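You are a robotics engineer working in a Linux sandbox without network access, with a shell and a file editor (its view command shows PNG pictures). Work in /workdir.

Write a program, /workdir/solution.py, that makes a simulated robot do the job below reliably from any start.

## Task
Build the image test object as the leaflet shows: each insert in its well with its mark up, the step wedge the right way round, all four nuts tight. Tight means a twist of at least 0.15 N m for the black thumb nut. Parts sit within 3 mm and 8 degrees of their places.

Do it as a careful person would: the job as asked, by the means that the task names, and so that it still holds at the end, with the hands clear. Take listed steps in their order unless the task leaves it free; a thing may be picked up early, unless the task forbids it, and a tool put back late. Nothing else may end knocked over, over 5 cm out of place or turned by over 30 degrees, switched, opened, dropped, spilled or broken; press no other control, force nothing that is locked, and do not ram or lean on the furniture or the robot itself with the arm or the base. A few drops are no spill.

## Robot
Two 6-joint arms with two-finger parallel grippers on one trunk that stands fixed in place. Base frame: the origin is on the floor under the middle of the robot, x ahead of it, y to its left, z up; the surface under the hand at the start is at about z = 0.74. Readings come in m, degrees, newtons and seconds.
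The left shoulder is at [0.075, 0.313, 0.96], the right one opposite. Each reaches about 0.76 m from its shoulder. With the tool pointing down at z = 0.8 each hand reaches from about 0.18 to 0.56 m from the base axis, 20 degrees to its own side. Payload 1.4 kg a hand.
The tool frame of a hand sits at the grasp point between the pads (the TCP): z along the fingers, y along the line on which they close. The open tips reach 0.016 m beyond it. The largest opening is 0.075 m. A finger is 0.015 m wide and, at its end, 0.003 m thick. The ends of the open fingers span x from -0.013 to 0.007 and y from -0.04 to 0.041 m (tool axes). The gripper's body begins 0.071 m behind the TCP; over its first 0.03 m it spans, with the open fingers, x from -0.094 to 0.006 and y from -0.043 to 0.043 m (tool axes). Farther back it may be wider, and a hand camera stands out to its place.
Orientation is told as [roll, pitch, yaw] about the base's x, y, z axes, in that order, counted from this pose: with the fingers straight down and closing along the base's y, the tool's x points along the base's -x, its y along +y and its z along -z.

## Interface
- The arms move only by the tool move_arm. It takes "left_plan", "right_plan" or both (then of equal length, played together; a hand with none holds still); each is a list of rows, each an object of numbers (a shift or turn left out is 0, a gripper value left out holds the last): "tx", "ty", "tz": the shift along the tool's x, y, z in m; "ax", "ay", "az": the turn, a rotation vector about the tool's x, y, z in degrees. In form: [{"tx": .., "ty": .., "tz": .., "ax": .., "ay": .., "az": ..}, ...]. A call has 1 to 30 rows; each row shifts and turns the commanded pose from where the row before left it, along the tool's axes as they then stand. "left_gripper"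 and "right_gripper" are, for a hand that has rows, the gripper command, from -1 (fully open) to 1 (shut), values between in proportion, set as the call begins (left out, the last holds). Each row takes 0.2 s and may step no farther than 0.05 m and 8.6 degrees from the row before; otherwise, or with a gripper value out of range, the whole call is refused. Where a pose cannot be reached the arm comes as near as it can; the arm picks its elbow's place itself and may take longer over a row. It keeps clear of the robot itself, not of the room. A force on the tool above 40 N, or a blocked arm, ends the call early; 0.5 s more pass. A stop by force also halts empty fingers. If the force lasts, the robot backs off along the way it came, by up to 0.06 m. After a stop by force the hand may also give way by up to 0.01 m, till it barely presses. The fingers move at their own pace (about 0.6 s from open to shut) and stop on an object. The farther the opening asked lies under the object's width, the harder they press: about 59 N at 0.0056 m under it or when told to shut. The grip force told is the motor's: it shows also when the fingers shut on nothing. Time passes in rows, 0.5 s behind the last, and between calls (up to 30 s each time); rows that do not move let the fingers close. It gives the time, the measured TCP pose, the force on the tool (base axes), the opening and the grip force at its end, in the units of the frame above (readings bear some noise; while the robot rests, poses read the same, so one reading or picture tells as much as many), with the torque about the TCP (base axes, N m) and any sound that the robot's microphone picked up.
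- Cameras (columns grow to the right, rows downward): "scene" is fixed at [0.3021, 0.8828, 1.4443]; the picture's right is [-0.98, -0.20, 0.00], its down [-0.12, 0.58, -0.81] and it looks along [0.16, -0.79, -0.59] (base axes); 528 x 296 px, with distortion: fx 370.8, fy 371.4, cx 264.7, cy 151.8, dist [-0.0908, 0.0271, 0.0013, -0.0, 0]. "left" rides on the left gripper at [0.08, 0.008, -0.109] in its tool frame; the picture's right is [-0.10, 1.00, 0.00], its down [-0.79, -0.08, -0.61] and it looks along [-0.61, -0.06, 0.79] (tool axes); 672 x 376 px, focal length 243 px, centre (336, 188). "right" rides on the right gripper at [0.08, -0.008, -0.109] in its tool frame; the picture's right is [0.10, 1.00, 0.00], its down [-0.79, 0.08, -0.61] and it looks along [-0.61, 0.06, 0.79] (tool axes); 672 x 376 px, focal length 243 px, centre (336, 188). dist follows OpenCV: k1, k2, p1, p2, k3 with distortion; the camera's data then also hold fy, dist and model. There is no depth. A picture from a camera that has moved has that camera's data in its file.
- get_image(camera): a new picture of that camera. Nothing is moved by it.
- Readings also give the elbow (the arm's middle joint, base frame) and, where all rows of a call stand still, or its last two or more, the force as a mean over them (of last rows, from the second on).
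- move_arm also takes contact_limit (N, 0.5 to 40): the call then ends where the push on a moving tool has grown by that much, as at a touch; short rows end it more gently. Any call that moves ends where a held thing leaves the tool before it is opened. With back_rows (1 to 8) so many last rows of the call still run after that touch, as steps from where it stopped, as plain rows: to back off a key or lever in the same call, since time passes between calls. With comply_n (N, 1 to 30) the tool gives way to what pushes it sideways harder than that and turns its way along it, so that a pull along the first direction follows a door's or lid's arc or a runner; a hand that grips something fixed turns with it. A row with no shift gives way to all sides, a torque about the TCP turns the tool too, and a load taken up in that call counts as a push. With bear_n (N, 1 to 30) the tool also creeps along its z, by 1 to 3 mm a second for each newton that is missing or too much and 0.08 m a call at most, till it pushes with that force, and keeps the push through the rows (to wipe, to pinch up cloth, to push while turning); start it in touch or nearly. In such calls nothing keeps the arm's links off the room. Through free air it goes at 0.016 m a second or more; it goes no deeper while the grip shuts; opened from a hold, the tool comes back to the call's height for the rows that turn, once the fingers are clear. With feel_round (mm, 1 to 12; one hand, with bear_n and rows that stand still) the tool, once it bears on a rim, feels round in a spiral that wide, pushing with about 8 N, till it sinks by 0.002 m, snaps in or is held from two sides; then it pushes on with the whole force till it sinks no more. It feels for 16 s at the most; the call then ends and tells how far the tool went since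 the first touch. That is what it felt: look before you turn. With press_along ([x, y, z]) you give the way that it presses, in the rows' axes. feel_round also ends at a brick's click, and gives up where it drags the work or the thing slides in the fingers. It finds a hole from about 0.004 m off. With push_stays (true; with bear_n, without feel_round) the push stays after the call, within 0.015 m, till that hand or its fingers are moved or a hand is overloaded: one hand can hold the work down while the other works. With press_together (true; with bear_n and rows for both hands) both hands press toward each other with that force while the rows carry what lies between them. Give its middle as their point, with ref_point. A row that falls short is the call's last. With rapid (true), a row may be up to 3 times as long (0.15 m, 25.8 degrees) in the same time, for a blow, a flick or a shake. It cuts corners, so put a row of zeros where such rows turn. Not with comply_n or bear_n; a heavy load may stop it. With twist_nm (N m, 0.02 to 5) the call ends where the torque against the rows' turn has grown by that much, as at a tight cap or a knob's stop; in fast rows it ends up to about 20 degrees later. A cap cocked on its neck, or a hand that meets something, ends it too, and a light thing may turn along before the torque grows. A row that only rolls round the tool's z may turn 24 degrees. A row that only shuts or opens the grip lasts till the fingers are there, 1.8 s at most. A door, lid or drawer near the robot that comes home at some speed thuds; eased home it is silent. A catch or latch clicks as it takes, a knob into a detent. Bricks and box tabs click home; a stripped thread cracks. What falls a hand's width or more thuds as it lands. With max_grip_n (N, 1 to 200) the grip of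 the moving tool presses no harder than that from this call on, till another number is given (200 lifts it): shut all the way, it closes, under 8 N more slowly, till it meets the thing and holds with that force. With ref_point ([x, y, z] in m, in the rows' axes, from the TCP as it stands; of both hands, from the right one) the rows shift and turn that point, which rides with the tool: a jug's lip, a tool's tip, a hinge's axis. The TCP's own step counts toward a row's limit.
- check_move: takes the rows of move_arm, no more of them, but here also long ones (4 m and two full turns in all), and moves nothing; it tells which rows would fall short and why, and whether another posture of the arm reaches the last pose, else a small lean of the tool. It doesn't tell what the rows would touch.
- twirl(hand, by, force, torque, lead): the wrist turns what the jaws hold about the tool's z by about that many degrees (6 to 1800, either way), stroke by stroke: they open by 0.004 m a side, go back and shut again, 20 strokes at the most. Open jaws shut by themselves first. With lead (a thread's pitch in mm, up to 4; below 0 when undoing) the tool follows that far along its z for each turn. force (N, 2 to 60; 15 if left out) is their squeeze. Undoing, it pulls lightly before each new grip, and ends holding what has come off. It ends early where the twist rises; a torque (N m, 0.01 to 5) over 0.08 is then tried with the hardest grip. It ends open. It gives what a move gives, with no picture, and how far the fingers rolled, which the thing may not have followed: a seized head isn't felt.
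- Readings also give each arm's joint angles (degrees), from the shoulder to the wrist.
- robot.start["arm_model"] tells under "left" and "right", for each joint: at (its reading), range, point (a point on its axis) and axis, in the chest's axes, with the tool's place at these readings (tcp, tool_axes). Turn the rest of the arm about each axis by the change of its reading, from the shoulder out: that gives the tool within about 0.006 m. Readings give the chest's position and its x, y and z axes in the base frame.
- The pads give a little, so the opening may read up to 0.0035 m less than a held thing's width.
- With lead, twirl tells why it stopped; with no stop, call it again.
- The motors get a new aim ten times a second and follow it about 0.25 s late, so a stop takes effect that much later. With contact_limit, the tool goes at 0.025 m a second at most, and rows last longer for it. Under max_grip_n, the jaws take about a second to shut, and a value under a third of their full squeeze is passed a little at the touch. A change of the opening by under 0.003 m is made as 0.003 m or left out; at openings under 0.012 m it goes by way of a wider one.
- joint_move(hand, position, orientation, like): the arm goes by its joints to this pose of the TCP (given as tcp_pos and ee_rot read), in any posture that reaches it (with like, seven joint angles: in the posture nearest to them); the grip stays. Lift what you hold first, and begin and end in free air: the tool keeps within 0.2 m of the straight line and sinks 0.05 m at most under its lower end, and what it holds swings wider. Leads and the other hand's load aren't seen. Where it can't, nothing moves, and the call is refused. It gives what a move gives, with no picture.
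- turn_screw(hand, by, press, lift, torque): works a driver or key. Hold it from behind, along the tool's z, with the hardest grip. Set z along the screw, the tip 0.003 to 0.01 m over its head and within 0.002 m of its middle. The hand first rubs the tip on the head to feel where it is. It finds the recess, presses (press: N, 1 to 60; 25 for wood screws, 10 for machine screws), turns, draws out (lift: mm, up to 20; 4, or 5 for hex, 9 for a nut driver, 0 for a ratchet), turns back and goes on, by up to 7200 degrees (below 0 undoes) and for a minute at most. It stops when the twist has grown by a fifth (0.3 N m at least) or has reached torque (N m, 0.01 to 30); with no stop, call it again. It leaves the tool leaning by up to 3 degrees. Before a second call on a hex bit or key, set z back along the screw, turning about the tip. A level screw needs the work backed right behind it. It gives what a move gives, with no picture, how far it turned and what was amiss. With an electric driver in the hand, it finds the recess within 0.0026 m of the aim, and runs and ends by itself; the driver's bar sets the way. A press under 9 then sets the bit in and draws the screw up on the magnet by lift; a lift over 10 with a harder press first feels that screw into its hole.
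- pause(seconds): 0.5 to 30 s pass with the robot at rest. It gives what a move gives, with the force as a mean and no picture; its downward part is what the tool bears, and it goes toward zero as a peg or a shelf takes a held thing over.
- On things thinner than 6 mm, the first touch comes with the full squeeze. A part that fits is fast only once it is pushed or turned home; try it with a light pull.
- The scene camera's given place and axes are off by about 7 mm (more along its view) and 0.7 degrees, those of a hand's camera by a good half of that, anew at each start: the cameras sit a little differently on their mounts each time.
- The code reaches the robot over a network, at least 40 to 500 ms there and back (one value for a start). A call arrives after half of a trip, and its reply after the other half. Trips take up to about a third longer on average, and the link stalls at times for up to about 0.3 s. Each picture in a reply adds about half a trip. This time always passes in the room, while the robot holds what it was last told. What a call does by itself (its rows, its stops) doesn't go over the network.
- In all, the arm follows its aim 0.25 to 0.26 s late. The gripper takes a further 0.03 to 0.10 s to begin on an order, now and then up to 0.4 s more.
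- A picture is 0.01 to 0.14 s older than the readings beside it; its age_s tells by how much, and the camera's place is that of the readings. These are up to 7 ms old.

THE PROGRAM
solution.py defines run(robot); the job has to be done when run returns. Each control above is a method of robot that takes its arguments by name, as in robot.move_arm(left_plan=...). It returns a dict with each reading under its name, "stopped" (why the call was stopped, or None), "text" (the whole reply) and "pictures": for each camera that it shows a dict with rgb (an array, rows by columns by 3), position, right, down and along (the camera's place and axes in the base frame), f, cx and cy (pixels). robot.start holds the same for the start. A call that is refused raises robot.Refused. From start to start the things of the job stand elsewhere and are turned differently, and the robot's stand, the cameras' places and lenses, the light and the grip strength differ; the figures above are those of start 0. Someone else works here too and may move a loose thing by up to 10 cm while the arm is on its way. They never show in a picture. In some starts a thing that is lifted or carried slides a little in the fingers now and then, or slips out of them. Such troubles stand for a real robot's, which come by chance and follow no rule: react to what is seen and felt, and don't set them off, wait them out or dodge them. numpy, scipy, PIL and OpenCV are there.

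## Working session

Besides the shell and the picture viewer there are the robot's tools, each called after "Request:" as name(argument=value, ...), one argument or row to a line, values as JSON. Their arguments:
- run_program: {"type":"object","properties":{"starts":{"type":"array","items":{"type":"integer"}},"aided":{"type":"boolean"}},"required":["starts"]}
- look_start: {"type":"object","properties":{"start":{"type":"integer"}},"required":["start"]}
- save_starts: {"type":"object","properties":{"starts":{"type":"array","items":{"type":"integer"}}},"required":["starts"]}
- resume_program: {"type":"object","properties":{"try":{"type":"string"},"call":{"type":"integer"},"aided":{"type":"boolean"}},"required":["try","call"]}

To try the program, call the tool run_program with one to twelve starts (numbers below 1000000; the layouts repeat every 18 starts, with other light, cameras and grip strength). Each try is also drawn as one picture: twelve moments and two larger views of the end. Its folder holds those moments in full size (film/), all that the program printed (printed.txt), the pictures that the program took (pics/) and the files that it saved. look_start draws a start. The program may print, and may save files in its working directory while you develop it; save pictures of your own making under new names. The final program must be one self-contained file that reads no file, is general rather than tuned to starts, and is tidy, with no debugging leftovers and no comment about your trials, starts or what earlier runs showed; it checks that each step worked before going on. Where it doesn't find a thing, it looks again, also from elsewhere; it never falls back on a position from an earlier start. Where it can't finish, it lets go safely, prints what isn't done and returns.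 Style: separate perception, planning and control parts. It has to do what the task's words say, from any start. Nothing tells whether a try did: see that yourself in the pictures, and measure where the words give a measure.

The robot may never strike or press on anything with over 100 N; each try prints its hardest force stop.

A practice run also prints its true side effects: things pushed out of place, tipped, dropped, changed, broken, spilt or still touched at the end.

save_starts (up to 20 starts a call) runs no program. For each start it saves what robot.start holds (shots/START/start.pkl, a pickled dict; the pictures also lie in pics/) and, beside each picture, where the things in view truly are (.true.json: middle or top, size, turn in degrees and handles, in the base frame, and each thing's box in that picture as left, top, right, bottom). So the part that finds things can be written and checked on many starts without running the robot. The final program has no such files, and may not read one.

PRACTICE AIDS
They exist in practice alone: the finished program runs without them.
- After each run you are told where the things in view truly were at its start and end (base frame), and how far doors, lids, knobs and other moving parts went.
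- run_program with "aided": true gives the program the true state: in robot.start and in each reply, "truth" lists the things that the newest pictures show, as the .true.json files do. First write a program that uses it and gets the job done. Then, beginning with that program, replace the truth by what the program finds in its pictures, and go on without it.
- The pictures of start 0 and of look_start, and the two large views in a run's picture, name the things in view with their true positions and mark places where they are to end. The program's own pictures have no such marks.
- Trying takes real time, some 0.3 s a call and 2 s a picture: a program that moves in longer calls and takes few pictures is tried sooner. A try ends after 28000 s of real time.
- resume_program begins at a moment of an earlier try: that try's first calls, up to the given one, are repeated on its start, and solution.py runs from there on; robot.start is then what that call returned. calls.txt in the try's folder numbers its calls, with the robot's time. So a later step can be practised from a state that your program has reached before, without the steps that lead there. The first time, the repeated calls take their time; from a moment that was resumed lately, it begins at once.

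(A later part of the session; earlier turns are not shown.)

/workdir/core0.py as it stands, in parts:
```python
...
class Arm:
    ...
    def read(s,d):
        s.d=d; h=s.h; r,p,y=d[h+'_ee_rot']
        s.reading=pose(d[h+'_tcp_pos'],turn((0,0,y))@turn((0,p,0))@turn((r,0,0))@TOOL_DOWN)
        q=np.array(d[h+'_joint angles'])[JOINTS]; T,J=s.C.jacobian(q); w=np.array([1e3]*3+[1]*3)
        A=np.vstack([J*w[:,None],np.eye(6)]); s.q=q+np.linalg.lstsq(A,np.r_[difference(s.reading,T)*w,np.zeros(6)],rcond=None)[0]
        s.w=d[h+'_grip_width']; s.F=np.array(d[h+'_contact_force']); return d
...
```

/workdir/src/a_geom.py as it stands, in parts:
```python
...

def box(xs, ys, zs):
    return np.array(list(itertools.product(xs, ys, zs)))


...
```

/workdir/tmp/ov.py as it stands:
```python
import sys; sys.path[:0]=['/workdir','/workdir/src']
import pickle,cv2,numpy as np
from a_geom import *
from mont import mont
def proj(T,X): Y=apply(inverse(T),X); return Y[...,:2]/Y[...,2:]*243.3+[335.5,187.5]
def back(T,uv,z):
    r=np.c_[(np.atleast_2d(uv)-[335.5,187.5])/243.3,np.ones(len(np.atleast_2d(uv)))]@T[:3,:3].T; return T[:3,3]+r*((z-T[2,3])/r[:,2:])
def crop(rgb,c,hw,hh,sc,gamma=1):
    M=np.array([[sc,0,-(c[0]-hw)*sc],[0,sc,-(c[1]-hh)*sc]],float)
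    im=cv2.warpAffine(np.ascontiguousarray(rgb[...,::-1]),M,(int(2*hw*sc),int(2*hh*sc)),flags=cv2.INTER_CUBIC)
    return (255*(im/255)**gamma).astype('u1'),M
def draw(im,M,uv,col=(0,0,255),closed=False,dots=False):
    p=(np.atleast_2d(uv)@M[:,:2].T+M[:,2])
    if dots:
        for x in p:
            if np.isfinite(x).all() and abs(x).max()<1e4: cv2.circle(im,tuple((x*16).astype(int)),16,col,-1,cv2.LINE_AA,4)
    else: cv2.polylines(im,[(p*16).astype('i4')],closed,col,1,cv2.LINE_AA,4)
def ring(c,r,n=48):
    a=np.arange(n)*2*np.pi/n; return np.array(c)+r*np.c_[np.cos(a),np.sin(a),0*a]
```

```bash
cd /workdir; cat src/e_bench.py src/f_model.py
```

```text
from d_parts import *
# ----------------------------------------------------------------------------
# Perception: the leaflet's seats, and what is known of the bench
# ----------------------------------------------------------------------------

PLATFORM = (0.0, 0.0, 0, 0.165, 0.5, 0, 0.865)


class Seat:
    """A part's place on the plate; depth is how far the part sinks from where it first touches."""

    def __init__(self, kind, place, foot, depth):
        self.kind, self.depth = kind, depth
        self.frame = pose((*place, foot + kind.height / 2))


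def leaflet():
    """The seats in the order of the leaflet's steps."""
    wells = {BLUE: [(-1, 1), (0, 0), (1, -1)], YELLOW: [(0, 1), (1, 0), (-1, -1)], GREEN: [(1, 1), (-1, 0), (0, -1)]}
    deck = SPACER.height + COVER.sheet
    return ([Seat(kind, WELLS[well], -WELL_DEPTH, WELL_DEPTH) for kind in wells for well in wells[kind]]
            + [Seat(WEDGE, SLOT, -WELL_DEPTH, WELL_DEPTH)]
            + [Seat(SPACER, stud, 0, STUD_HEIGHT) for stud in STUDS]
            + [Seat(COVER, (0, 0), SPACER.height, STUD_HEIGHT - SPACER.height)]
            + [Seat(NUT, stud, deck, STUD_HEIGHT - deck) for stud in STUDS]
            + [Seat(PLUG, (0, 0), deck, COVER.height - COVER.sheet)])


class Part:
    """A loose part as it is remembered."""

    def __init__(self, kind, frame):
        self.kind, self.pose, self.range, self.evidence, self.views = kind, frame, math.inf, 0.0, []

    def update(self, sighting):
        """Takes the pose of the nearest or newest sighting, after all views have judged its rivals."""
        self.evidence += sighting.score * sighting.quality
        if sighting.range < max(1.15 * self.range, 0.2):
            self.pose, self.range = sighting.pose, sighting.range
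            self.views.insert(0, sighting.view)
        else:
            self.views.append(sighting.view)
        trials = [[Sighting(view, self.kind, rival, [0.003] * 3 + [0.3, 0.3, 3]) for view in self.views[:8]]
                  for rival in self.kind.rivals(self.pose)]
        if trials:
            self.pose = max(trials, key=lambda trial: sum(entry.score for entry in trial))[0].pose


class Ground:
    """A map of the table: where it is bare, and where something other than a tray lies on it."""

    CELL, ORIGIN, SIZE = 0.004, np.array([0.16, -0.64]), (320, 150)

    def __init__(self):
        self.grid = np.dstack([np.indices(self.SIZE)[::-1].transpose(1, 2, 0) * self.CELL + self.ORIGIN,
                               np.full(self.SIZE, TABLE)])
        self.seen, self.bare, self.tray = np.zeros((3, *self.SIZE), bool)

    def add(self, view):
        colours = cv2.GaussianBlur(view.from_above(self.grid), (3, 3), 0.5)
        near = np.linalg.norm(self.grid - view.eye, axis=2) < 0.45
        self.seen |= near & np.isfinite(colours).all(2)
        self.bare |= near & (likeness(colours, TABLE_HUE, 0.045) > 0.5)
        self.tray |= near & (likeness(colours, GREY_HUE, 0.06) > 0.5)

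    def clear(self, plate):
        """Takes the table under the plate, and just around it, as bare."""
        self.bare |= (np.abs(apply(inverse(plate), self.grid)[..., :2]) < PLATE_HALF + 0.012).all(2)

    def depth_in(self, area):
        """How far each cell lies within an area, specks aside."""
        area = cv2.medianBlur(np.uint8(area), 3)
        return cv2.distanceTransform(area, cv2.DIST_L2, 5) * self.CELL

    def room(self, points):
        """The distance from each point to the end of the bare table; below 0 beyond it."""
        field = self.depth_in(self.bare) - self.depth_in(~self.bare)
        cells = np.clip(np.round((points[..., :2] - self.ORIGIN) / self.CELL).astype(int), 0,
                        np.array(self.SIZE[::-1]) - 1)
        return field[cells[..., 1], cells[..., 0]]

    def heaps(self):
        """Blocks for whatever lies about that is not of the job, taken to rise steeply from its edge."""
        inside = self.depth_in(self.seen & ~self.bare & ~self.tray)[::5, ::5]
        return [(x, y, 0, 0, 0, 0.014, TABLE + min(0.02 + 2 * depth, 0.11))
                for (x, y, _), depth in zip(self.grid[::5, ::5][inside > 0.015], inside[inside > 0.015])]


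class Bench:
    """The plate, the seats that are filled, the loose parts and the ground."""

    PLATE_BOX = box(*np.outer(PLATE_HALF, (-1, 1)), (TABLE - PLATE_TOP, STUD_HEIGHT))

    def __init__(self):
        self.plate, self.seats, self.filled, self.parts, self.ground = None, leaflet(), [], [], Ground()

    def blocks(self, but=None):
        """All that stands in the hand's way, but one part or seat, or the plate."""
        rows = [PLATFORM, (0, 0, 0, 1, 1, 0, TABLE)] + self.ground.heaps()
        for part in itertools.chain(*map(self.likeliest, KINDS)):
            rows += part.kind.blocks(part.pose) if part is not but else []
        if self.plate is not None and but is not self.plate:
            plate = levelled(self.plate, PLATE_TOP)
            rows.append((*plate[:2, 3], yaw_of(plate), *PLATE_HALF, 0, PLATE_TOP))
            rows += [(*apply(plate, (*stud, 0))[:2], 0, 0, 0, STUD_RADIUS, PLATE_TOP + STUD_HEIGHT) for stud in STUDS]
            for seat in self.filled:
                rows += seat.kind.blocks(plate @ seat.frame) if seat is not but else []
        return np.array(rows)

    def track_plate(self, view, distance=0.12):
        """Finds the plate in a view, near where it lay if it is still there; returns the fit or None."""
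        fit, centre = None, WORK_CENTRE
        if self.plate is not None:
            centre = self.plate[:3, 3]
            fit = fit_plate(view, self.filled, [levelled(self.plate, PLATE_TOP)], [0.008] * 3 + [1.5] * 3)
        if fit is None or fit.quality < 0.75:
            guesses = plate_guesses(view, centre, distance, range(0, 360, 6))
            fits = [fit, fit_plate(view, self.filled, guesses, [0.02] * 3 + [5] * 3)]
            fit = max(filter(None, fits), key=lambda fit: fit.support, default=None)
        if fit:
            self.plate = fit.pose
        return fit

    def observe(self, views, centre=None, distance=0.2, fallen=False):
        """Remembers the parts that show around centre, or around the middle of each view.

        Kinds that are plain to see come first and then count as hiding the views, so that their
        white or dark spots are not taken for other parts.
        """
        solids = [apply(self.plate, self.PLATE_BOX)]
        if fallen:
            solids = [apply(self.plate @ seat.frame, seat.kind.corners) for seat in self.filled
                      if seat.kind is not COVER]
        for kind in KINDS:
            views = [view.without(solids, 1) for view in views]
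            for view in views if self.missing(kind) else []:
                middle = view.on_level(view.centre * (1, 0.6), TABLE) if centre is None else centre
                for sighting in detect(view, kind, middle, distance, fallen):
                    if sighting.range < 0.38 and 0.17 < sighting.pose[0, 3] < 0.7:
                        self.remember(sighting)
            solids = [apply(part.pose, kind.corners) for part in self.likeliest(kind)]

    def remember(self, sighting):
        kind = sighting.kind
        known = [part for part in self.parts
                 if part.kind is kind and apart(part.pose, sighting.pose) < kind.span + 0.008]
        if not known:
            known = [Part(kind, sighting.pose)]
            self.parts += known
        known[0].update(sighting)

    def confirm(self, view, part):
        """Looks for a part close to where it is remembered; tells whether it is there."""
        spread = [0.006, 0.006, 0.004, 0.3, 0.3, 5]
        guesses = [shifted(part.pose, shift) for shift in np.vstack([np.zeros(3), 0.006 * spokes(6)])]
        best = best_sighting(view, part.kind, guesses, spread)
        if not best.good or best.quality < 0.75:
            guesses = [sighting.pose for sighting in detect(view, part.kind, part.pose[:3, 3], 0.05, True)
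                       if apart(sighting.pose, part.pose) < 0.025]
            best = best_sighting(view, part.kind, guesses + [best.pose], spread)
        if best.good:
            part.update(best)
        return best.good

    def height_in_seat(self, view, seat):
        """How far its part stands above a seat; None if no such part shows there."""
        frame = self.plate @ seat.frame
        guesses = [frame @ pose(rise * UP) for rise in np.arange(0, seat.depth, 0.004)]
        best = best_sighting(view, seat.kind, guesses, [0.0006, 0.0006, 0.004, 0.5, 0.5, 1])
        return (inverse(frame) @ best.pose)[2, 3] if best.good else None

    def open_seats(self):
        return [seat for seat in self.seats if seat not in self.filled]

    def missing(self, kind):
        return sum(seat.kind is kind for seat in self.open_seats())

    def likeliest(self, kind):
        """The remembered parts of a kind, no more than there can be."""
        parts = [part for part in self.parts if part.kind is kind]
        return sorted(parts, key=lambda part: -part.evidence)[:self.missing(kind)]
from e_bench import *
# ----------------------------------------------------------------------------
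# Perception: the arms as they truly are
# ----------------------------------------------------------------------------

STIFFNESS = np.radians([80.0, 80, 80, 10, 10, 10])
OPEN = 0.075
CAMERA_BOX = box((0.064, 0.096), (-0.026, 0.026), (-0.128, -0.092))


def hand_solids(width):
    """The gripper at an opening as convex solids, in the tool frame."""
    solids = [box((-0.094, 0.006), (-0.046, 0.046), (-0.11, -0.062))]
    for side in (1, -1):
        tip, knee, root = (box((back, 0.006), side * (width / 2 + np.array([0, thick])), (z,))
                           for z, back, thick in ((0.016, -0.005, 0.0024), (-0.006, -0.023, 0.0063),
                                                  (-0.068, -0.072, 0.028)))
        solids += [np.stack(ends, 1).reshape(8, 3) for ends in ((tip, knee), (knee, root))]
    return solids


def finger_shape(width):
    """The outline of the finger tips as the hand's camera sees it."""
    lines = (((6, 2.7, 14), (6, 5.9, -4), (0, 1, 0), 1.5), ((4, 0.1, 16), (-3, 0.1, 16), (0, -1, 0), 1.5),
             ((-8, -0.2, 12.5), (-24, -0.2, -8), (0, -1, 0), 3), ((6, 0.5, 14.7), (6, 1.5, 14.7), UP, 0.3))
    rows = []
    for mirror in (np.ones(3), np.array([1, -1, 1])):
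        for *ends, outward, spacing in lines:
            first, last = (np.array(ends) / 1000 + (0, width / 2, 0)) * mirror
            rows.append(line_edges(first, last, outward * mirror, BLACK, spacing / 1000))
    return lambda eye: np.vstack(rows)


def read_pose(reply, hand):
    roll, pitch, yaw = reply[hand + "_ee_rot"]
    rotation = turn((0, 0, yaw)) @ turn((0, pitch, 0)) @ turn((roll, 0, 0)) @ TOOL_DOWN
    return pose(reply[hand + "_tcp_pos"], rotation)


class ArmModel:
    """An arm's chain with its errors: joint offsets, a drift of the readings, the base's shift
    and tilt, the fingers' shift and the camera's turn."""

    SPREADS = np.repeat([0.7, 1.5, 3, 1.5, 0.012, 0.012, 0.7, 0.0015, 0.5], [1, 2, 2, 1, 3, 3, 2, 3, 3])
    DRIFT_WEIGHTS = np.array([57.3] * 3 + [8.0] * 3)

    def __init__(self, start, hand):
        self.chain = Chain(start, hand)
        self.side = 1 if hand == "left" else -1
        self.shoulder = self.chain.points[0]
        picture = start["pictures"][hand]
        axes = orthonormal(np.array([picture["right"], picture["down"], picture["along"]]).T)
        self.seen_mount = inverse(read_pose(start, hand)) @ pose(picture["position"], axes)
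        self.sightings = []
        self.adjust(np.zeros(len(self.SPREADS)))

    def adjust(self, errors):
        self.errors = errors
        self.offsets, self.drift, shift, tilt, fingers, camera = np.split(errors, [6, 9, 12, 14, 17])
        self.base = pose(self.shoulder + shift, turn((*tilt, 0))) @ pose(-self.shoulder)
        self.fingers = pose(fingers)
        self.mount = pose(rotation=turn(camera)) @ self.seen_mount

    def find_fingers(self, pictures, width):
        """Places the camera on the hand by where the finger tips show; tells whether they did."""
        views = [View(picture, self.seen_mount) for picture in pictures]
        fit = Fit(views, finger_shape(width), np.eye(4), [0.004] * 3 + [0.4] * 3, (14, 12, 9, 6, 4, 2.5, 2))
        if fit.quality > 0.6:
            self.seen_mount = inverse(fit.pose) @ self.seen_mount
            self.adjust(self.errors)
        return fit.quality > 0.6

    def bend(self, true_joints):
        """How far the joints truly stand from their readings."""
        slopes = self.chain.jacobian(true_joints)[1] * self.DRIFT_WEIGHTS[:, None]
        drift = np.r_[self.drift, 0, 0, 0] * self.DRIFT_WEIGHTS
        return self.offsets + slopes.T @ np.linalg.solve(slopes @ slopes.T + 0.045 ** 2 * np.eye(6), drift)

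    def tool(self, joints):
        true_joints = joints + self.offsets
        for _ in range(5):
            true_joints = joints + self.bend(true_joints)
        return self.base @ self.chain.forward(true_joints) @ self.fingers

    def camera(self, joints):
        return self.tool(joints) @ self.mount

    def azimuth(self, point):
        return bearing(point[:2] - self.shoulder[:2])

    def distance(self, points):
        return np.linalg.norm(points[..., :2] - self.shoulder[:2], axis=-1)

    def solve(self, goal, seed=None, elbow=17, margin=2):
        """Joint readings that put the tool at goal with the elbow bent; None if there are none."""
        if seed is None:
            azimuth = self.azimuth(goal[:3, 3])
            roll = wrap(bearing(goal[:3, 1]) - 90 - azimuth)
            if abs(roll) > 130:
                return None
            seed = np.array([-self.side * azimuth, 45, 70, 60, 90, self.side * roll])
        true_joints = self.chain.solve(inverse(self.base) @ goal @ inverse(self.fingers), seed + self.offsets)
        if true_joints is None:
            return None
        joints = true_joints - self.bend(true_joints)
        both, (low, high) = np.array([joints, true_joints]), self.chain.limits.T
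        within = (both > low + margin).all() and (both < high - margin).all()
        return joints if within and both[:, 2].min() > elbow else None

    def lean(self, joints, force):
        """How far the soft joints must be aimed past their place to exert a force at the tool."""
        return np.degrees(self.chain.jacobian(joints + self.offsets)[1][:3].T @ force) / STIFFNESS

    def calibrate(self, anchors):
        """Adjusts the errors so that all sightings of the plate agree; returns where it last lay.

        A sighting holds the joints, the plate's pose in the camera, that pose's deviation and the
        number of the place where the plate then lay. anchors gives the poses of known places.
        """
        count = len(self.SPREADS)
        unknown = {place: self.camera(joints) @ seen for joints, seen, _, place in self.sightings
                   if place not in anchors}

        def unpack(values):
            self.adjust(values[:count] * self.SPREADS)
            steps = values[count:].reshape(-1, 3)
            return {**anchors, **{place: nudged(levelled(frame, PLATE_TOP), np.r_[step[:2] / 1000, 0, 0, 0, step[2]])
                                  for (place, frame), step in zip(unknown.items(), steps)}}

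        def misfits(values):
            plates = unpack(values)
            return np.concatenate([difference(self.camera(joints) @ seen, plates[place])
                                   / np.hypot(2 * deviation, [0.0008] * 3 + [0.2] * 3)
                                   for joints, seen, deviation, place in self.sightings] + [values[:count]])

        first = np.r_[self.errors / self.SPREADS, np.zeros(3 * len(unknown))]
        result = least_squares(misfits, first + 1e-3, loss="soft_l1", f_scale=2, ftol=1e-3, max_nfev=15)
        self.misfit = result.fun[:-count].std()
        return unpack(result.x)[self.sightings[-1][3]]
```

```bash
cd /workdir; cat src/g_plan.py; cat tmp/h_arm_old.py
```

```text
from f_model import *
# ----------------------------------------------------------------------------
# Planning: clearance, paths and viewpoints
# ----------------------------------------------------------------------------


@functools.lru_cache(maxsize=None)
def hand_points(width):
    return np.vstack([filled(solid) for solid in hand_solids(width) + [CAMERA_BOX]])


def clearance(points, blocks, enough=0.03):
    """The least gap between points and blocks. Passing over a block counts 4 mm more."""
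    low, high = points.min(0), points.max(0)
    size = (np.hypot(blocks[:, 3], blocks[:, 4]) + blocks[:, 5] + enough)[:, None]
    near = ((blocks[:, :2] > low[:2] - size) & (blocks[:, :2] < high[:2] + size)).all(1)
    least = enough
    for x, y, yaw, half_x, half_y, rounding, top in blocks[near & (blocks[:, 6] > low[2] - enough)]:
        lower = points[points[:, 2] < top + least]
        east, north, (cosine, sine, _) = lower[:, 0] - x, lower[:, 1] - y, heading(yaw)
        beside = np.hypot(np.maximum(np.abs(east * cosine + north * sine) - half_x, 0),
                          np.maximum(np.abs(north * cosine - east * sine) - half_y, 0)) - rounding
        least = np.maximum(beside, lower[:, 2] - top + 0.004).min(initial=least)
    return least


def eased(steps):
    """Shares of a way that is that many full steps long, slow at both ends."""
    count = max(1, math.ceil(steps) + 1)
    sizes = np.minimum(1, np.minimum((np.arange(count) + 1) / 2, (count - np.arange(count) - 0.3) / 2))
    while steps / sizes.sum() > 1:
        sizes = np.insert(sizes, len(sizes) // 2, 1)
    return np.cumsum(sizes) / sizes.sum()


def follow(model, start, tools):
    """The joint path through some tool poses; None if one is out of reach."""
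    path = [start]
    for tool in tools:
        path.append(model.solve(tool, path[-1], elbow=15.5, margin=0.5))
        if path[-1] is None:
            return None
    return path[1:]


def line(model, start, goal, pace=0.015):
    """A straight path from some joints to a tool pose, in steps of at most pace."""
    tool = model.tool(start)
    way = difference(goal, tool)
    steps = max(np.linalg.norm(way[:3]) / pace, np.linalg.norm(way[3:]) / 6)
    return follow(model, start, [nudged(tool, way * share) for share in eased(steps)])


def sweep(model, start, goal):
    """A smooth joint path that does not sag below the line between its ends."""
    tools = [model.tool(start + (goal - start) * share) for share in np.linspace(0, 1, 7)]
    steps = np.array([difference(after, before) for before, after in zip(tools, tools[1:])])
    length = np.maximum(np.linalg.norm(steps[:, :3], axis=1) / 0.036, np.linalg.norm(steps[:, 3:], axis=1) / 7)
    path = []
    for share in eased(6 * length.max()):
        joints = start + (goal - start) * share
        tool = model.tool(joints)
        sag = tools[0][2, 3] + share * (tools[-1][2, 3] - tools[0][2, 3]) - tool[2, 3]
        raised = model.solve(shifted(tool, sag * UP), joints) if sag > 0.002 else None
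        path.append(joints if raised is None else raised)
    return path


def route(model, start, goal, points, blocks):
    """A path up, across and down that keeps some points of the tool frame well clear of the blocks."""
    first, last = model.tool(start), model.tool(goal)
    options = []
    for rise in (0, 0.015, 0.03, 0.045, 0.06, 0.08, 0.11):
        level = min(first[2, 3], last[2, 3]) + rise
        up, down = ([] if level < tool[2, 3] + 0.002 else line(model, joints, shifted(tool, (level - tool[2, 3]) * UP), 0.025)
                    for joints, tool in ((start, first), (goal, last)))
        if up is None or down is None:
            break
        up, down = [start] + up, down[::-1] + [goal]
        across = sweep(model, up[-1], down[0])
        gap = min(clearance(apply(model.tool(joints), points), blocks) for joints in up[-1:] + across)
        options.append((gap - 0.05 * rise, up[1:] + across + down[1:]))
        if gap > 0.018:
            break
    return max(options, key=lambda option: option[0])[1]


def viewpoint(model, blocks, target, height, swing, least_tilt=0):
    """Joints from which the camera, that high above target, sees it clear of the fingers."""
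    for rise, tilt in itertools.product((0, 0.03, 0.06), range(least_tilt, 45, 5)):
        tool = tool_pose((0, 0, 0), model.azimuth(target) + model.side * swing, tilt)
        ray = tool[:3, :3] @ (-0.3, 0, 0.95)
        tool = shifted(tool, target - ray * (height + rise) / -ray[2] - tool[:3, :3] @ model.mount[:3, 3])
        joints = model.solve(tool, elbow=32)
        if joints is not None and clearance(apply(tool, hand_points(OPEN)), blocks) > 0.025:
            return joints
    return None


# ----------------------------------------------------------------------------
# Planning: how to take a part and where to put it
# ----------------------------------------------------------------------------

YAWS, TILTS = np.arange(0, 360, 18), np.arange(0, 50, 10)
TAKING, LEAVING = 0.018, 0.007
RELAY_EFFORT = 4.0


def grasp_pose(kind, yaw, tilt):
    """The tool's pose in the frame of a standing part."""
    tool = tool_pose((0, 0, 0), yaw, tilt)
    pad, tips = apply(tool, (0, 0, 0.011)), apply(tool, box((-0.005, 0.006), (0,), (0.016,)))
    return shifted(tool, (-pad[0], -pad[1], kind.grip - kind.height / 2 - tips[:, 2].min()))


def effort(model, tool, width, blocks):
    """How awkward a tool pose is, by a straight elbow, a wrist near its end and things close by."""
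    joints = model.solve(tool, elbow=24, margin=3) if model.distance(tool[:3, 3]) < 0.7 else None
    if joints is None:
        return math.inf
    points = apply(tool, hand_points(round(width, 3)))
    gap = min(clearance(points, blocks, 0.008), clearance(points, np.array([PLATFORM]), 0.04) - 0.019)
    if gap < 0.001:
        return math.inf
    elbow = joints[2] + min(0, model.bend(joints)[2])
    return (max(0, 52 - elbow) / 14) ** 2 + (joints[5] / 110) ** 4 + ((0.008 - gap) / 0.004) ** 2


def efforts(model, kind, frame, room, blocks, wanted):
    """The efforts of holding a part at frame, by tilt and by yaw, for the wanted yaws."""
    table = np.full((len(TILTS), len(YAWS)), math.inf)
    for row, column in itertools.product(range(len(TILTS)), np.flatnonzero(wanted)):
        tool = frame @ grasp_pose(kind, YAWS[column], TILTS[row])
        table[row, column] = effort(model, tool, kind.width + room, blocks) + (TILTS[row] / 28) ** 2
    return table


def spins(kind):
    return range(0, 360, kind.symmetry or YAWS[1])


def stroke(model, frame, blocks):
    """The effort of turning a nut at frame clockwise, and the hand's first and last yaw in that frame."""
    yaws = model.azimuth(frame[:3, 3]) - yaw_of(frame) + np.arange(108, -109, -12)
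    gains = [1 - effort(model, frame @ grasp_pose(NUT, yaw, 0), NUT.width + 0.01, blocks) / 6 for yaw in yaws]
    gain, first, last = max((sum(gains[first:last + 1]), first, last)
                            for first, last in itertools.combinations(range(len(yaws)), 2))
    return 8 * (1 - gain / len(yaws)) if gain > 3 else math.inf, yaws[first], yaws[last]


def seat_efforts(model, bench, seat):
    """The efforts of seating a part, by the tilt and the yaw with which it was taken."""
    kind, frame, blocks = seat.kind, levelled(bench.plate, PLATE_TOP) @ seat.frame, bench.blocks()
    if kind is NUT:
        return np.where(TILTS == 0, stroke(model, frame, blocks)[0], math.inf)[:, None] + np.zeros(len(YAWS))
    table = 1.5 * efforts(model, kind, frame, LEAVING, blocks, kind.takes(YAWS))
    return np.min([np.roll(table, -spin // YAWS[1], 1) for spin in spins(kind)], 0)


def free_spot(bench, kind, models, near, but=None):
    """A bare spot of the table, handy for these arms and near some points; None if there is none."""
    spots = bench.ground.grid[::4, ::4].reshape(-1, 3)
    spots = spots[(bench.ground.room(spots) > kind.span + 0.02) & (spots[:, 0] > 0.25)]
    costs = (sum((np.maximum(0, np.abs(model.distance(spots) - 0.35) - 0.06) / 0.03) ** 2 for model in models)
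             + sum(np.linalg.norm(spots - point, axis=1) for point in near) / 0.1)
    blocks = bench.blocks(but)[2:]
    for spot in spots[np.argsort(costs)]:
        if clearance(spot[None] - 0.1 * UP, blocks, 0.2) > kind.span + 0.035:
            return pose(spot + UP * kind.height / 2)
    return None


def choose_grasp(bench, models, part, seat):
    """The arm and the grasp with which to take a part, and the pose at which to set it down and
    take it anew, if it does not go straight to its seat. None if there is no way."""
    kind, blocks = part.kind, bench.blocks(part)
    takes = {model: efforts(model, kind, part.pose, TAKING, blocks, kind.takes(YAWS)) for model in models}
    leaves = {model: seat_efforts(model, bench, seat) for model in models}
    options = [(takes[model] + leaves[model], model, None) for model in models]
    for giver, taker in itertools.product(models, repeat=2):
        if takes[giver].min() + leaves[taker].min() + RELAY_EFFORT >= min(option[0].min() for option in options):
            continue
        spot = free_spot(bench, kind, (giver, taker), (part.pose[:3, 3], bench.plate[:3, 3]), part)
        if spot is None:
            continue
        tables = {model: efforts(model, kind, spot, TAKING, blocks, YAWS >= 0) for model in {giver, taker}}
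        for shift, yaw in enumerate(YAWS):
            onward = (np.roll(tables[taker], -shift, 1) + leaves[taker]).min() + RELAY_EFFORT
            options.append((takes[giver] + np.roll(tables[giver], -shift, 1) + onward, giver, spun(spot, yaw)))
    table, model, spot = min(options, key=lambda option: option[0].min())
    row, column = np.unravel_index(table.argmin(), table.shape)
    return (model, grasp_pose(kind, YAWS[column], TILTS[row]), spot) if table.min() < math.inf else None


def choose_spin(model, kind, grip, frame, blocks, choices):
    """The turn about its axis with which a held part is put at frame most easily; None if none will do."""
    costs = [effort(model, spun(frame, spin) @ inverse(grip), kind.width + LEAVING, blocks) for spin in choices]
    return choices[np.argmin(costs)] if min(costs) < math.inf else None


# ----------------------------------------------------------------------------
# Planning: bringing the plate within reach
# ----------------------------------------------------------------------------

WEB = Kind("web between two wells", 0.02, WELL_DEPTH, 0.0025)
WEBS = [flat_pose(x, y, -WELL_DEPTH / 2, yaw)
        for x, y, yaw in ((0.003, 0, 90), (-0.016, 0.019, 0), (-0.016, -0.019, 0))]
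PLATE_RIM = np.vstack([rectangle_edges((0, 0, 0), *PLATE_HALF, ANY, 0.016)[:, :2],
                       box(*np.outer(PLATE_HALF, (-1, 1)))])


def carried(places, points):
    """Points of the plate's frame for rows of x, y and yaw."""
    turned = np.exp(1j * np.radians(places[..., 2:])) * (points @ (1, 1j))
    return np.stack([turned.real, turned.imag], -1) + places[..., None, :2]


def place_efforts(bench, models, places):
    """How awkward the open seats are with the plate at each of these places."""
    total = np.zeros(len(places))
    for seat in bench.open_seats():
        points = carried(places, seat.frame[None, :2, 3])[:, 0]
        sources = np.array([part.pose[:3, 3] for part in bench.likeliest(seat.kind)] or [WORK_CENTRE])
        supplier = min(models, key=lambda model: model.distance(sources).mean())
        handy, scale = (0.42, 0.018) if seat.kind is NUT else (0.47, 0.04)
        total += np.min([(np.maximum(0, model.distance(points) - handy) / scale) ** 2
                         + RELAY_EFFORT * (model is not supplier) for model in models], 0)
        total += (np.maximum(0, 0.275 - points[:, 0]) / 0.018) ** 2
    return total


def plate_route(bench, models):
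    """Places (x, y, yaw) over which to slide the plate: out to a free spot, round, and to its goal."""
    start = np.r_[bench.plate[:2, 3], yaw_of(bench.plate)]
    xs, ys = np.arange(0.28, 0.5, 0.01), np.arange(-0.16, 0.17, 0.01)
    goals = box(xs, ys, start[2] + np.arange(-100, 101, 10))
    gaps = bench.ground.room(carried(goals, PLATE_RIM)).min(1)
    costs = (place_efforts(bench, models, goals) + np.abs(goals[:, 2] - start[2]) / 90
             + (np.maximum(0, 0.016 - gaps) / 0.004) ** 2)
    if place_efforts(bench, models, start[None])[0] < costs.min() + 3:
        return []
    options = []
    for index in np.argsort(costs)[:200:5]:
        turning = box(xs, ys)
        corners = [np.broadcast_to(start, (len(turning), 3)), np.insert(turning, 2, start[2], 1),
                   np.insert(turning, 2, goals[index, 2], 1), np.broadcast_to(goals[index], (len(turning), 3))]
        ways = np.hstack([np.linspace(first, last, 12, axis=1) for first, last in zip(corners, corners[1:])])
        gaps = bench.ground.room(carried(ways, PLATE_RIM)).min(2)
        totals = (costs[index] + ((np.maximum(0, 0.016 - gaps) / 0.005) ** 2).mean(1) * 4
                  + np.linalg.norm(np.diff(ways[..., :2], axis=1), axis=2).sum(1) / 0.1)
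        options.append((totals.min(), [corner[totals.argmin()] for corner in corners]))
    corners = min(options, key=lambda option: option[0])[1]
    return [first + (last - first) * share for first, last in zip(corners, corners[1:]) if np.any(first != last)
            for share in eased(np.linalg.norm((last - first) / (0.012, 0.012, 5)))]


def choose_haul(bench, models, places):
    """The arm and the hold (in the plate's frame) that slide the plate over the most of these places."""
    plates = [levelled(bench.plate, PLATE_TOP)] + [flat_pose(x, y, PLATE_TOP, yaw) for x, y, yaw in places]
    blocks, options = bench.blocks(bench.plate), []
    for model, web, yaw, tilt in itertools.product(models, WEBS, (0, 180), (0, 10, 20, 27)):
        hold = web @ grasp_pose(WEB, yaw, tilt)
        costs = list(itertools.takewhile(math.isfinite, (effort(model, plate @ hold, WEB.width, blocks)
                                                         for plate in plates)))
        if len(costs) > 1:
            cost = costs[0] + (tilt / 15) ** 2 + 100 * np.linalg.norm(web[:2, 3]) + 20 * (1 - len(costs) / len(plates))
            options.append((cost, model, hold, plates[1:len(costs)]))
    return min(options, key=lambda option: option[0])[1:] if options else None
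from f_model import *
OPEN = 0.075


class Halted(Exception):
    """A move ended before its last row."""


class Arm:
    """Moves one arm along joint paths, making up for the friction in its joints."""

    def __init__(self, robot, hand):
        self.robot, self.hand = robot, hand
        self.model = ArmModel(robot.start, hand)
        self.gains = np.ones(3)
        self.lags = np.array([[-0.33, -0.7, -0.45, -0.35, -0.45, -0.42], [0.27, 0.7, 0.35, 0.4, 0.45, 0.42]])
        self.load = np.zeros(3)
        self.read(robot.start)
        self.anchor()

    def read(self, reply):
        self.reply = reply
        joints = np.array(reply[self.hand + "_joint angles"])[JOINTS]
        tool, jacobian = self.model.chain.jacobian(joints)
        weights = np.array([1000.0] * 3 + [1] * 3)
        system = np.vstack([jacobian * weights[:, None], np.eye(6)])
        wanted = np.r_[difference(read_pose(reply, self.hand), tool) * weights, np.zeros(6)]
        self.joints = joints + np.linalg.lstsq(system, wanted, rcond=None)[0]
        self.width = reply[self.hand + "_grip_width"]

    @property
    def tool(self):
        return self.model.tool(self.joints)

    def anchor(self):
        """Sets the commanded pose to the present one, so that it is known exactly."""
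        reply, hand = self.reply, self.hand
        self.command, self.aim, self.lead = read_pose(reply, hand), self.joints, np.zeros(6)
        self.read(self.robot.joint_move(hand=hand, position=list(reply[hand + "_tcp_pos"]),
                                        orientation=list(reply[hand + "_ee_rot"]),
                                        like=list(reply[hand + "_joint angles"])))

    def commands(self, path, pushes, relax):
        """Joint commands that lead the path by friction and by the forces to be exerted."""
        middle, band = self.lags.mean(0), np.diff(self.lags, axis=0)[0] / 2
        commands = []
        for joints, push in zip(path, np.broadcast_to(pushes, (len(path), 3))):
            step = joints - self.aim
            self.aim, self.lead = joints, np.where(np.abs(step) > 0.01, np.sign(step), self.lead)
            rest = joints + middle + self.model.lean(joints, push + self.load)
            commands.append(rest + band * self.lead)
        if relax:
            commands += [commands[-1], rest]
            self.lead = np.zeros(6)
        return commands

    def rows(self, commands, scale):
        """The rows for joint commands, rounded as the robot rounds them, with the poses they give."""
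        rows, reached = [], self.command
        for joints in commands:
            start, goal = reached, self.model.chain.forward(joints)
            whole = difference(goal, start)
            count = int(max(np.linalg.norm(whole[:3]) / 0.049, np.linalg.norm(whole[3:]) / 8.5) / scale) + 1
            for part in range(1, count + 1):
                step = inverse(reached) @ nudged(start, whole * part / count)
                shift, spin = np.round(step[:3, 3], 4), np.round(turn_of(step[:3, :3]), 2)
                reached = reached @ pose(shift, turn(spin))
                row = dict(zip(("tx", "ty", "tz", "ax", "ay", "az"), np.r_[shift, spin].tolist()))
                rows.append((row, reached))
        return rows

    def play(self, path, width=None, push=0.0, relax=True, **options):
        rows = self.rows(self.commands(path, push, relax), 3 if options.get("rapid") else 1)
        if width is not None:
            options[self.hand + "_gripper"] = float(np.clip(1 - 2 * width / OPEN, -1, 1))
        for first in range(0, len(rows), 30):
            plan, poses = zip(*rows[first:first + 30])
            self.read(self.robot.move_arm(**{self.hand + "_plan": list(plan)}, **options))
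            self.command = poses[-1]
            if self.reply["stopped"] or "out of reach" in self.reply["text"]:
                self.command, self.aim = read_pose(self.reply, self.hand), self.joints
                raise Halted(self.reply["stopped"] or "out of reach")

    def sweep(self, goal, start=None):
        """A smooth joint path that does not sag below the line between its ends."""
        start = self.aim if start is None else start
        tools = [self.model.tool(start + (goal - start) * share) for share in np.linspace(0, 1, 7)]
        steps = np.array([difference(after, before) for before, after in zip(tools, tools[1:])])
        length = np.maximum(np.linalg.norm(steps[:, :3], axis=1) / 0.036, np.linalg.norm(steps[:, 3:], axis=1) / 7)
        path = []
        for share in eased(6 * length.max()):
            joints = start + (goal - start) * share
            tool = self.model.tool(joints)
            sag = tools[0][2, 3] + share * (tools[-1][2, 3] - tools[0][2, 3]) - tool[2, 3]
            raised = self.model.solve(shifted(tool, sag * UP), joints) if sag > 0.002 else None
            path.append(joints if raised is None else raised)
        return path

    def look(self):
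        picture = self.robot.get_image(camera=self.hand)["pictures"][self.hand]
        view = View(picture, self.model.camera(self.joints), self.gains)
        view.joints, view.model = self.joints, self.model
        view.hidden = view.outline_mask([apply(self.tool, solid) for solid in hand_solids(self.width)], 7)
        return view


def eased(steps):
    """Shares of a way that is that many full steps long, slow at both ends."""
    count = max(1, math.ceil(steps) + 1)
    sizes = np.minimum(1, np.minimum((np.arange(count) + 1) / 2, (count - np.arange(count) - 0.3) / 2))
    while steps / sizes.sum() > 1:
        sizes = np.insert(sizes, len(sizes) // 2, 1)
    return np.cumsum(sizes) / sizes.sum()
```

```bash
cd /workdir; cat r dl.py devlog.py; cat tmp/synth.py; cat tmp/b5.py; cat solution.py
```

```text
#!/bin/sh
cd /workdir; python3 -c "import sys; sys.path.insert(0,'/workdir'); sys.argv=sys.argv[1:]; exec(open('tmp/'+sys.argv[0]+'.py').read())" "$@"
"""dev: load logs"""
import sys,pickle,glob,time; sys.path[:0]=['/workdir','/workdir/src','/workdir/tmp']
from ov import crop,draw,ring,mont
import importlib,os
for f in sorted(os.listdir('/workdir/src')):
    if f.endswith('.py'): globals().update({k:v for k,v in vars(importlib.import_module(f[:-3])).items() if not k.startswith('__')})
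np.set_printoptions(precision=2,suppress=True,linewidth=200)
MM=np.array([1e3]*3+[1]*3)
def load(run):
    D=pickle.load(open(glob.glob('/workdir/runs/%s*/log.pkl'%run)[0] if not run.endswith('pkl') else run,'rb'))
    for l in D['log']: l['rgb']=cv2.imdecode(l['png'],1)
    return D
def mkview(l,m=None,margin=3):
    cam,tool=(m.camera(l['q']),m.tool(l['q'])) if m else (l['cam'],l['tool'])
    v=View(dict(rgb=l['rgb'],f=l['f'],cx=336,cy=188),cam,l['gains']).without([apply(tool,s) for s in hand_solids(l['w'])],margin); v.tool=tool; v.l=l
    return v
def show(v): return (255*np.clip(v.image,0,1)**(1/2.6)).astype('u1')
NAMES={'fibre':BLUE,'speck':YELLOW,'mass':GREEN,'spacer':SPACER,'nut':NUT,'plug':PLUG,'wedge':WEDGE,'cover':COVER}
def kind_of(t): return next((k for n,k in NAMES.items() if n in t['name']),None)
"""Development-only logging: wraps the robot and Arm.look."""
import pickle, time, cv2, numpy as np
LOG=[]; CALLS=[0]; LAST={}
class Spy:
    def __init__(s,r): s.r=r; s.start=r.start; s.Refused=r.Refused
    def __getattr__(s,n):
        f=getattr(s.r,n)
        def g(**k):
            CALLS[0]+=1; d=f(**k); LAST[n]=d; LAST['any']=d
            if 'clock' in d: LAST['clock']=d['clock']
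            return d
        return g
def hook(Arm):
    look=Arm.look
    def look2(s,*a,**k):
        v=look(s,*a,**k); d=LAST['get_image']; import sys
        f=sys._getframe(1); tag=f.f_code.co_name+'<'+f.f_back.f_code.co_name
        v.index=len(LOG)
        LOG.append(dict(tag=tag,h=s.hand,q=s.joints,w=s.width,png=cv2.imencode('.png',d['pictures'][s.hand]['rgb'])[1],f=v.focal,cam=v.camera,tool=s.tool,gains=s.gains,errors=s.model.errors,truth=d.get('truth'),raw={k:x for k,x in s.reply.items() if k.startswith(s.hand)},pic={k:x for k,x in d['pictures'][s.hand].items() if k!='rgb'},call=CALLS[0],clock=LAST.get('clock')))
        return v
    Arm.look=look2
def save(**k): pickle.dump(dict(log=LOG,**k),open('log.pkl','wb'))
from dl import *
import json
def synth(s):
    S=pickle.load(open(f'shots/{s}/start.pkl','rb')); T={}
    for f in glob.glob(f'shots/{s}/pics/*.true.json'):
        d=json.load(open(f)); d=d if isinstance(d,list) else d.get('things',d)
        for t in d: T[(t['name'],str(t['centre']))]=t
    B=Bench(); g=B.ground; g.seen[:]=1; g.bare[:]=1
    def rect(x,y,yaw,hx,hy): m=(np.abs(apply(inverse(flat_pose(x,y,0,yaw)),g.grid)[...,:2])<(hx,hy)).all(2); g.bare[m]=0; g.tray[m]=1
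    def add(k,P): p=Part(k,P); p.evidence=100; B.parts.append(p)
    for t in T.values():
        k=kind_of(t); P=flat_pose(*t['centre'],t['yaw'])
        if k is None: B.plate=levelled(P,.76); continue
        if k is not NUT: add(k,P)
        if k is WEDGE: rect(*apply(P,(.104,.036,0))[:2],t['yaw'],.143,.11)
        if k is COVER:
            rect(*apply(P,(0,-.035,0))[:2],t['yaw'],.143,.11)
            for x in (-.052,0,.052,.104): add(NUT,P@pose((x,-.108,-.002)))
            m=np.linalg.norm(g.grid[...,:2]-apply(P,(0,-.27,0))[:2],axis=2)<.11; g.bare[m]=0
        if k is PLUG: rect(*t['centre'][:2],0,.013,.013)
    return B,[ArmModel(S,h) for h in ('left','right')]
if len(sys.argv)>1 and sys.argv[0]=='synth':
  for s in map(int,sys.argv[1:]):
    B,M=synth(s); t0=time.time(); out='%d from %s'%(s,np.round([*B.plate[:2,3]*100,yaw_of(B.plate)]))
    for k in range(5):
        pl=plate_route(B,M)
        if not pl: break
        h=choose_haul(B,M,pl)
        if not h: out+=' NO HOLD'; break
        m,hold,P=h; B.plate=P[-1]; out+=' %s t%d %d/%d gap%d->%s'%('RL'[m.side>0],180-lean_of(hold),len(P),len(pl),1e3*B.ground.room(carried(np.array(pl),PLATE_RIM)).min(),np.round([*B.plate[:2,3]*100,yaw_of(B.plate)]))
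    print(out,'%.0fs'%(time.time()-t0)); out='   '; t0=time.time()
    for seat in B.seats:
        ps=B.likeliest(seat.kind)
        if not ps: out+=' ?'; B.filled.append(seat); continue
        p=min(ps,key=lambda p:min(m.distance(p.pose[:3,3]) for m in M)); out+=' '+seat.kind.name[0]+':'
        for k in range(3):
            c=choose_grasp(B,M,p,seat)
            if c is None: out+='NONE'; break
            m,g,spot=c; out+='%s%d'%('RL'[m.side>0],round((180-lean_of(g))/10))
            if spot is None: break
            p.pose=spot
        if seat.kind is NUT: e,a,b=stroke(m,B.plate@seat.frame,B.blocks()); out+='/%d'%(a-b)
        B.parts.remove(p); B.filled.append(seat)
    print(out,'%.0fs'%(time.time()-t0))
from dl import *
maps=[]
for run in sys.argv[1:]:
    D=load(run); B=Bench(); M={h:ArmModel(D['start'],h) for h in ('left','right')}; anchors={}; t0=time.time(); T={}
    for h,m in M.items():
        L=[l for l in D['log'] if l['h']==h]
        ok=m.find_fingers([D['start']['pictures'][h],dict(rgb=L[0]['rgb'],f=L[0]['f'],cx=336,cy=188)],L[0]['w']); n=0
        for l in L[:5]:
            v=mkview(l,m); f=B.track_plate(v,.2)
            if f: m.sightings.append((l['q'],inverse(v.camera)@f.pose,f.deviation,0)); B.plate=m.calibrate(anchors); n+=1
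        anchors={0:B.plate}; 
    t1=time.time(); B.ground.clear(B.plate)
    V=[mkview(l,M[l['h']]) for l in D['log']]; B.observe(V)
    for l,v in zip(D['log'],V):
        B.ground.add(v)
        for t in l['truth']: T[t['name'],tuple(t['centre'])]=t
    print(' time %.0f %.0f'%(t1-t0,time.time()-t1),'plate',[np.round((B.plate[:2,3]-t['centre'][:2])*1e3) for t in T.values() if 'pink' in t['name']])
    for k in KINDS[4:]:
        s=''
        for p in sorted([p for p in B.parts if p.kind is k],key=lambda p:-p.evidence):
            d=min([(p.pose[:3,3]-t['centre'] for t in T.values() if kind_of(t) is k)][0],key=np.linalg.norm,default=np.ones(3))
            s+=' %d:'%p.evidence+(('(%d,%d,%d)'%tuple(np.round(d*1e3))+('y%d'%wrap(yaw_of(p.pose)+90*(k in(BLUE,YELLOW)),k.symmetry) if k.symmetry else '')) if np.linalg.norm(d)<.03 else 'X(%.2f,%.2f)'%tuple(p.pose[:2,3]))
        print('  ',k.name,s)
    g=B.ground; im=np.zeros((*g.SIZE,3),'u1'); im[g.seen]=(0,0,200); im[g.tray]=120; im[g.bare]=(0,160,0)
    for b in g.heaps(): cv2.circle(im,tuple(((np.array(b[:2])-g.ORIGIN)/g.CELL).astype(int)),1,(255,255,255),-1)
    maps.append(im[::-1])
mont(maps,'tmp/m.png',5,2)
import sys; sys.path[:0]=['/workdir','/workdir/src']
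from h_arm import *
from d_parts import *
import devlog; devlog.hook(Arm)
np.set_printoptions(precision=2,suppress=True,linewidth=200)
def run(robot):
    robot=devlog.Spy(robot); arms=[Arm(robot,h) for h in ('left','right')]; L,R=arms; S=[]
    def go(a,q,**k): a.play(a.sweep(q),**k)
    def park(a): go(a,np.array([-25,15,90,70,90,0.]))
    rng=np.random.default_rng(2)
    try:
        park(L); a=R; m=a.model
        go(a,viewpoint(m,np.array([.47,0,.76]),.27,m.azimuth(WORK_CENTRE)+m.side*30)); v=a.look(); a.gains=colour_gains(v); v.image*=np.float32(a.gains); devlog.LOG[-1]['gains']=a.gains
        P=find_plate(v,WORK_CENTRE,.2).pose; Q=[]
        while len(Q)<36:
            p=np.array([rng.uniform(.3,.58),rng.uniform(-.2,.15),rng.uniform(.84,.98)]); T=tool_pose(p,m.azimuth(p)+rng.uniform(-100,100),rng.uniform(-15,35))
            c=apply(inverse(T@m.mount),P[:3,3]); uv=c[:2]/c[2]*243
            if c[2]<.05 or abs(uv[0])>200 or not -140<uv[1]<-30 or np.linalg.norm(c)>.33 or apply(T,CAMERA_CUBE)[:,0].min()<.2 or apply(T,CAMERA_CUBE)[:,2].min()<.83: continue
            q=m.solve(T,elbow=22)
            if q is not None and (q[2]>60 or rng.random()<.25): Q.append(q)
        while Q:
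            q=Q.pop(int(np.argmin([np.abs(x-a.aim).max() for x in Q]))); go(a,q); a.look()
    finally: devlog.save(errors=[a.model.errors for a in arms],start=robot.start)
```

```bash
cd /workdir; python3 - <<'E'
import re
s=open('src/a_geom.py').read()
s=s.replace("def box(xs, ys, zs):\n    return np.array(list(itertools.product(xs, ys, zs)))","def box(*axes):\n    return np.array(list(itertools.product(*axes)))")
open('src/a_geom.py','w').write(s)
E
(time ./r synth 0 1 2 3 4 5 6 7 8 > tmp/s1.txt 2>&1 &  ./r synth 9 10 11 12 13 14 15 16 17 > tmp/s2.txt 2>&1; wait); cat tmp/s1.txt tmp/s2.txt
```

```text
0 from [ 53.   4. 111.] L t19 24/24 gap14->[ 34.   0. 101.] 2s
    b:L0 b:L2 b:L3 y:L1 y:L2 y:L3 g:L0 g:L2 g:L3 s:L0 s:L1 s:L0 s:L0 ? c:R0 n:R0/216 n:R0/156 n:R0/216 n:R3L0/216 r:R0 4s
1 from [  48.    9. -144.] L t0 36/36 gap12->[ 32.  -2. -94.] 2s
    b:L0 b:L2 b:L3 y:L0 y:L2 y:L3 g:L0 g:L2 g:L3 s:L0 s:L0 s:L1 s:L0 ? c:R0 n:R0/168 n:R0/216 n:R0/216 n:R3R0/168 r:R0 4s
2 from [  54.    6. -179.] L t19 39/39 gap20->[ 34.   0. 101.] 1s
    b:L0 b:L2 b:L3 y:L1 y:L2 y:L3 g:L0 g:L2 g:L3 s:L0 s:L1 ? ? ? c:R0 n:R0/216 n:R0/156 n:R0/216 n:R3L0/216 r:R0 4s
3 from [ 46.  -0. 179.] R t10 33/33 gap14->[34.  0. 99.] 2s
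    b:L0 b:L2 b:L3 y:L1 y:L2 y:L3 g:L0 g:L2 g:L3 s:L0 s:L1 s:L0 s:L0 ? c:R0 n:R0/216 n:R0/168 n:R0/216 n:R3L0/216 r:R0 4s
4 from [46. 13. 98.] L t0 29/29 gap14->[33. -2. 88.] 2s
    b:L1 b:L2 b:L3 y:L0 y:L2 y:L3 g:L1 g:L2 g:L3 s:L0 s:L2 s:L0 s:L0 ? c:R2 n:R0/216 n:R0/168 n:R2R0/180 n:R3L0/216 r:R0 5s
5 from [ 46.  -2. 108.] R t10 17/17 gap20->[33.  0. 98.] 2s
    b:L0 b:L2 b:L3 y:L1 y:L2 y:L3 g:L0 g:L2 g:L3 s:L0 s:L1 s:L0 s:L0 ? c:R0 n:R0/216 n:R0/156 n:R0/204 n:R3L0/216 r:R0 5s
6 from [ 50.   4. -93.] L t10 21/21 gap16->[ 33.  -2. -93.] 2s
    b:L0 b:L2 b:L3L0 y:L0 y:L2 y:L3 g:L0 g:L2 g:L3 s:L0 s:L0 s:L0 s:L0 ? c:R0 n:R0/168 n:R0/216 n:R2L0/216 n:R3R0/180 r:R0 6s
7 from [ 48.  -6. -81.] R t10 18/18 gap16->[ 33.   0. -81.] 2s
    b:L0 b:L2 b:L4 y:L0 y:L2 y:L3 g:L0 g:L2 g:L3 s:L0 s:L0 s:L1 s:L0 ? c:R0 n:R0/156 n:R0/216 n:R2L0/216 n:R3R0/216 r:R0 5s
8 from [  46.   -8. -162.] R t0 38/38 gap19->[ 33.   0. -82.] 2s
    b:L1 b:L2 b:L4L0 y:L0 y:L2 y:L3 g:L0 g:L3 g:L3 s:L0 s:L0 s:L1 s:L0 ? c:R0 n:R0/156 n:R0/216 n:R2L0/216 n:R3R0/204 r:R0 6s
9 from [ 47.  -0. -78.] R t10 12/12 gap16->[ 34.   0. -78.] 2s
    b:L0 b:L2 b:L3 y:L1 y:L2 y:L3 g:L0 g:L2 g:L3 s:L0 s:L0 s:L1 s:L0 ? c:R0 n:R0/156 n:R0/216 n:R2L0/216 n:R3R0/216 r:R0 5s
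10 from [45. -6. 86.] R t0 19/19 gap16->[33. -1. 96.] 2s
    b:L0 b:L2 b:L3 y:L1 y:L2 y:L3 g:L0 g:L2 g:L3 s:L0 s:L1 s:L0 s:L0 ? c:R0 n:R0/216 n:R0/156 n:R2R0/192 n:R3L0/216 r:R0 5s
11 from [  47.    3. -105.] L t10 23/23 gap16->[ 34.   0. -75.] 2s
    b:L0 b:L2 b:L3 y:L0 y:L2 y:L3 g:L0 g:L2 g:L3 s:L0 s:L0 s:L1 s:L0 ? c:R0 n:R0/156 n:R0/216 n:R2L0/216 n:R3R0/216 r:R0 5s
12 from [48.  8. 33.] L t0 22/22 gap20->[35.  7. 73.] 2s
    b:L1 b:L2 b:L3 y:L0 y:L2 y:L3 g:L0 g:L2 g:L3 s:L0 s:L0 s:L0 ? ? c:R0 n:R0/216 n:R0L0/216 n:R0/168 n:R3L0/216 r:R0 5s
13 from [  48.    4. -101.] L t10 22/22 gap14->[ 34.   0. -81.] 2s
    b:L0 b:L2 b:L3 y:L0 y:L2 y:L3 g:L0 g:L2 g:L3 s:L0 s:L0 s:L1 s:L0 ? c:R0 n:R0/168 n:R0/216 n:R2L0/216 n:R3R0/216 r:R0 5s
14 from [45. -5. 90.] R t0 16/16 gap16->[32. -1. 90.] 2s
    b:L0 b:L2 b:L3 y:L1 y:L2 y:L3 g:L0 g:L2 g:L3 s:L0 s:L1 s:L0 s:L0 ? c:R0 n:R0/216 n:R0/156 n:R0/168 n:R3L0/216 r:R0 5s
15 from [ 49.  -8. -93.] R t10 24/24 gap16->[ 33.   0. -83.] 2s
    b:L0 b:L2 b:L4L0 y:L0 y:L2 y:L3 g:L0 g:L2 g:L3 s:L0 s:L0 s:L1 s:L0 ? c:R0 n:R0/156 n:R0/216 n:R2L0/216 n:R3R0/204 r:R0 6s
16 from [  51.    4. -106.] L t10 26/26 gap16->[ 34.   0. -76.] 2s
    b:L0 b:L2 b:L3 y:L0 y:L2 y:L3 g:L0 g:L2 g:L3 s:L0 s:L0 s:L1 s:L0 ? c:R0 n:R0/156 n:R0/216 n:R2L0/216 n:R3R0/216 r:R0 5s
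17 from [ 49.   2. 161.] L t0 28/28 gap20->[ 34.   0. 101.] 2s
    b:L0 b:L2 b:L3 y:L1 y:L2 y:L3 g:L0 g:L2 g:L3 s:L0 s:L1 s:L0 s:L0 ? c:R0 n:R0/216 n:R0/156 n:R0/216 n:R3L0/216 r:R0 5s
real	0m59.109s
user	0m57.798s
sys	0m1.085s
```

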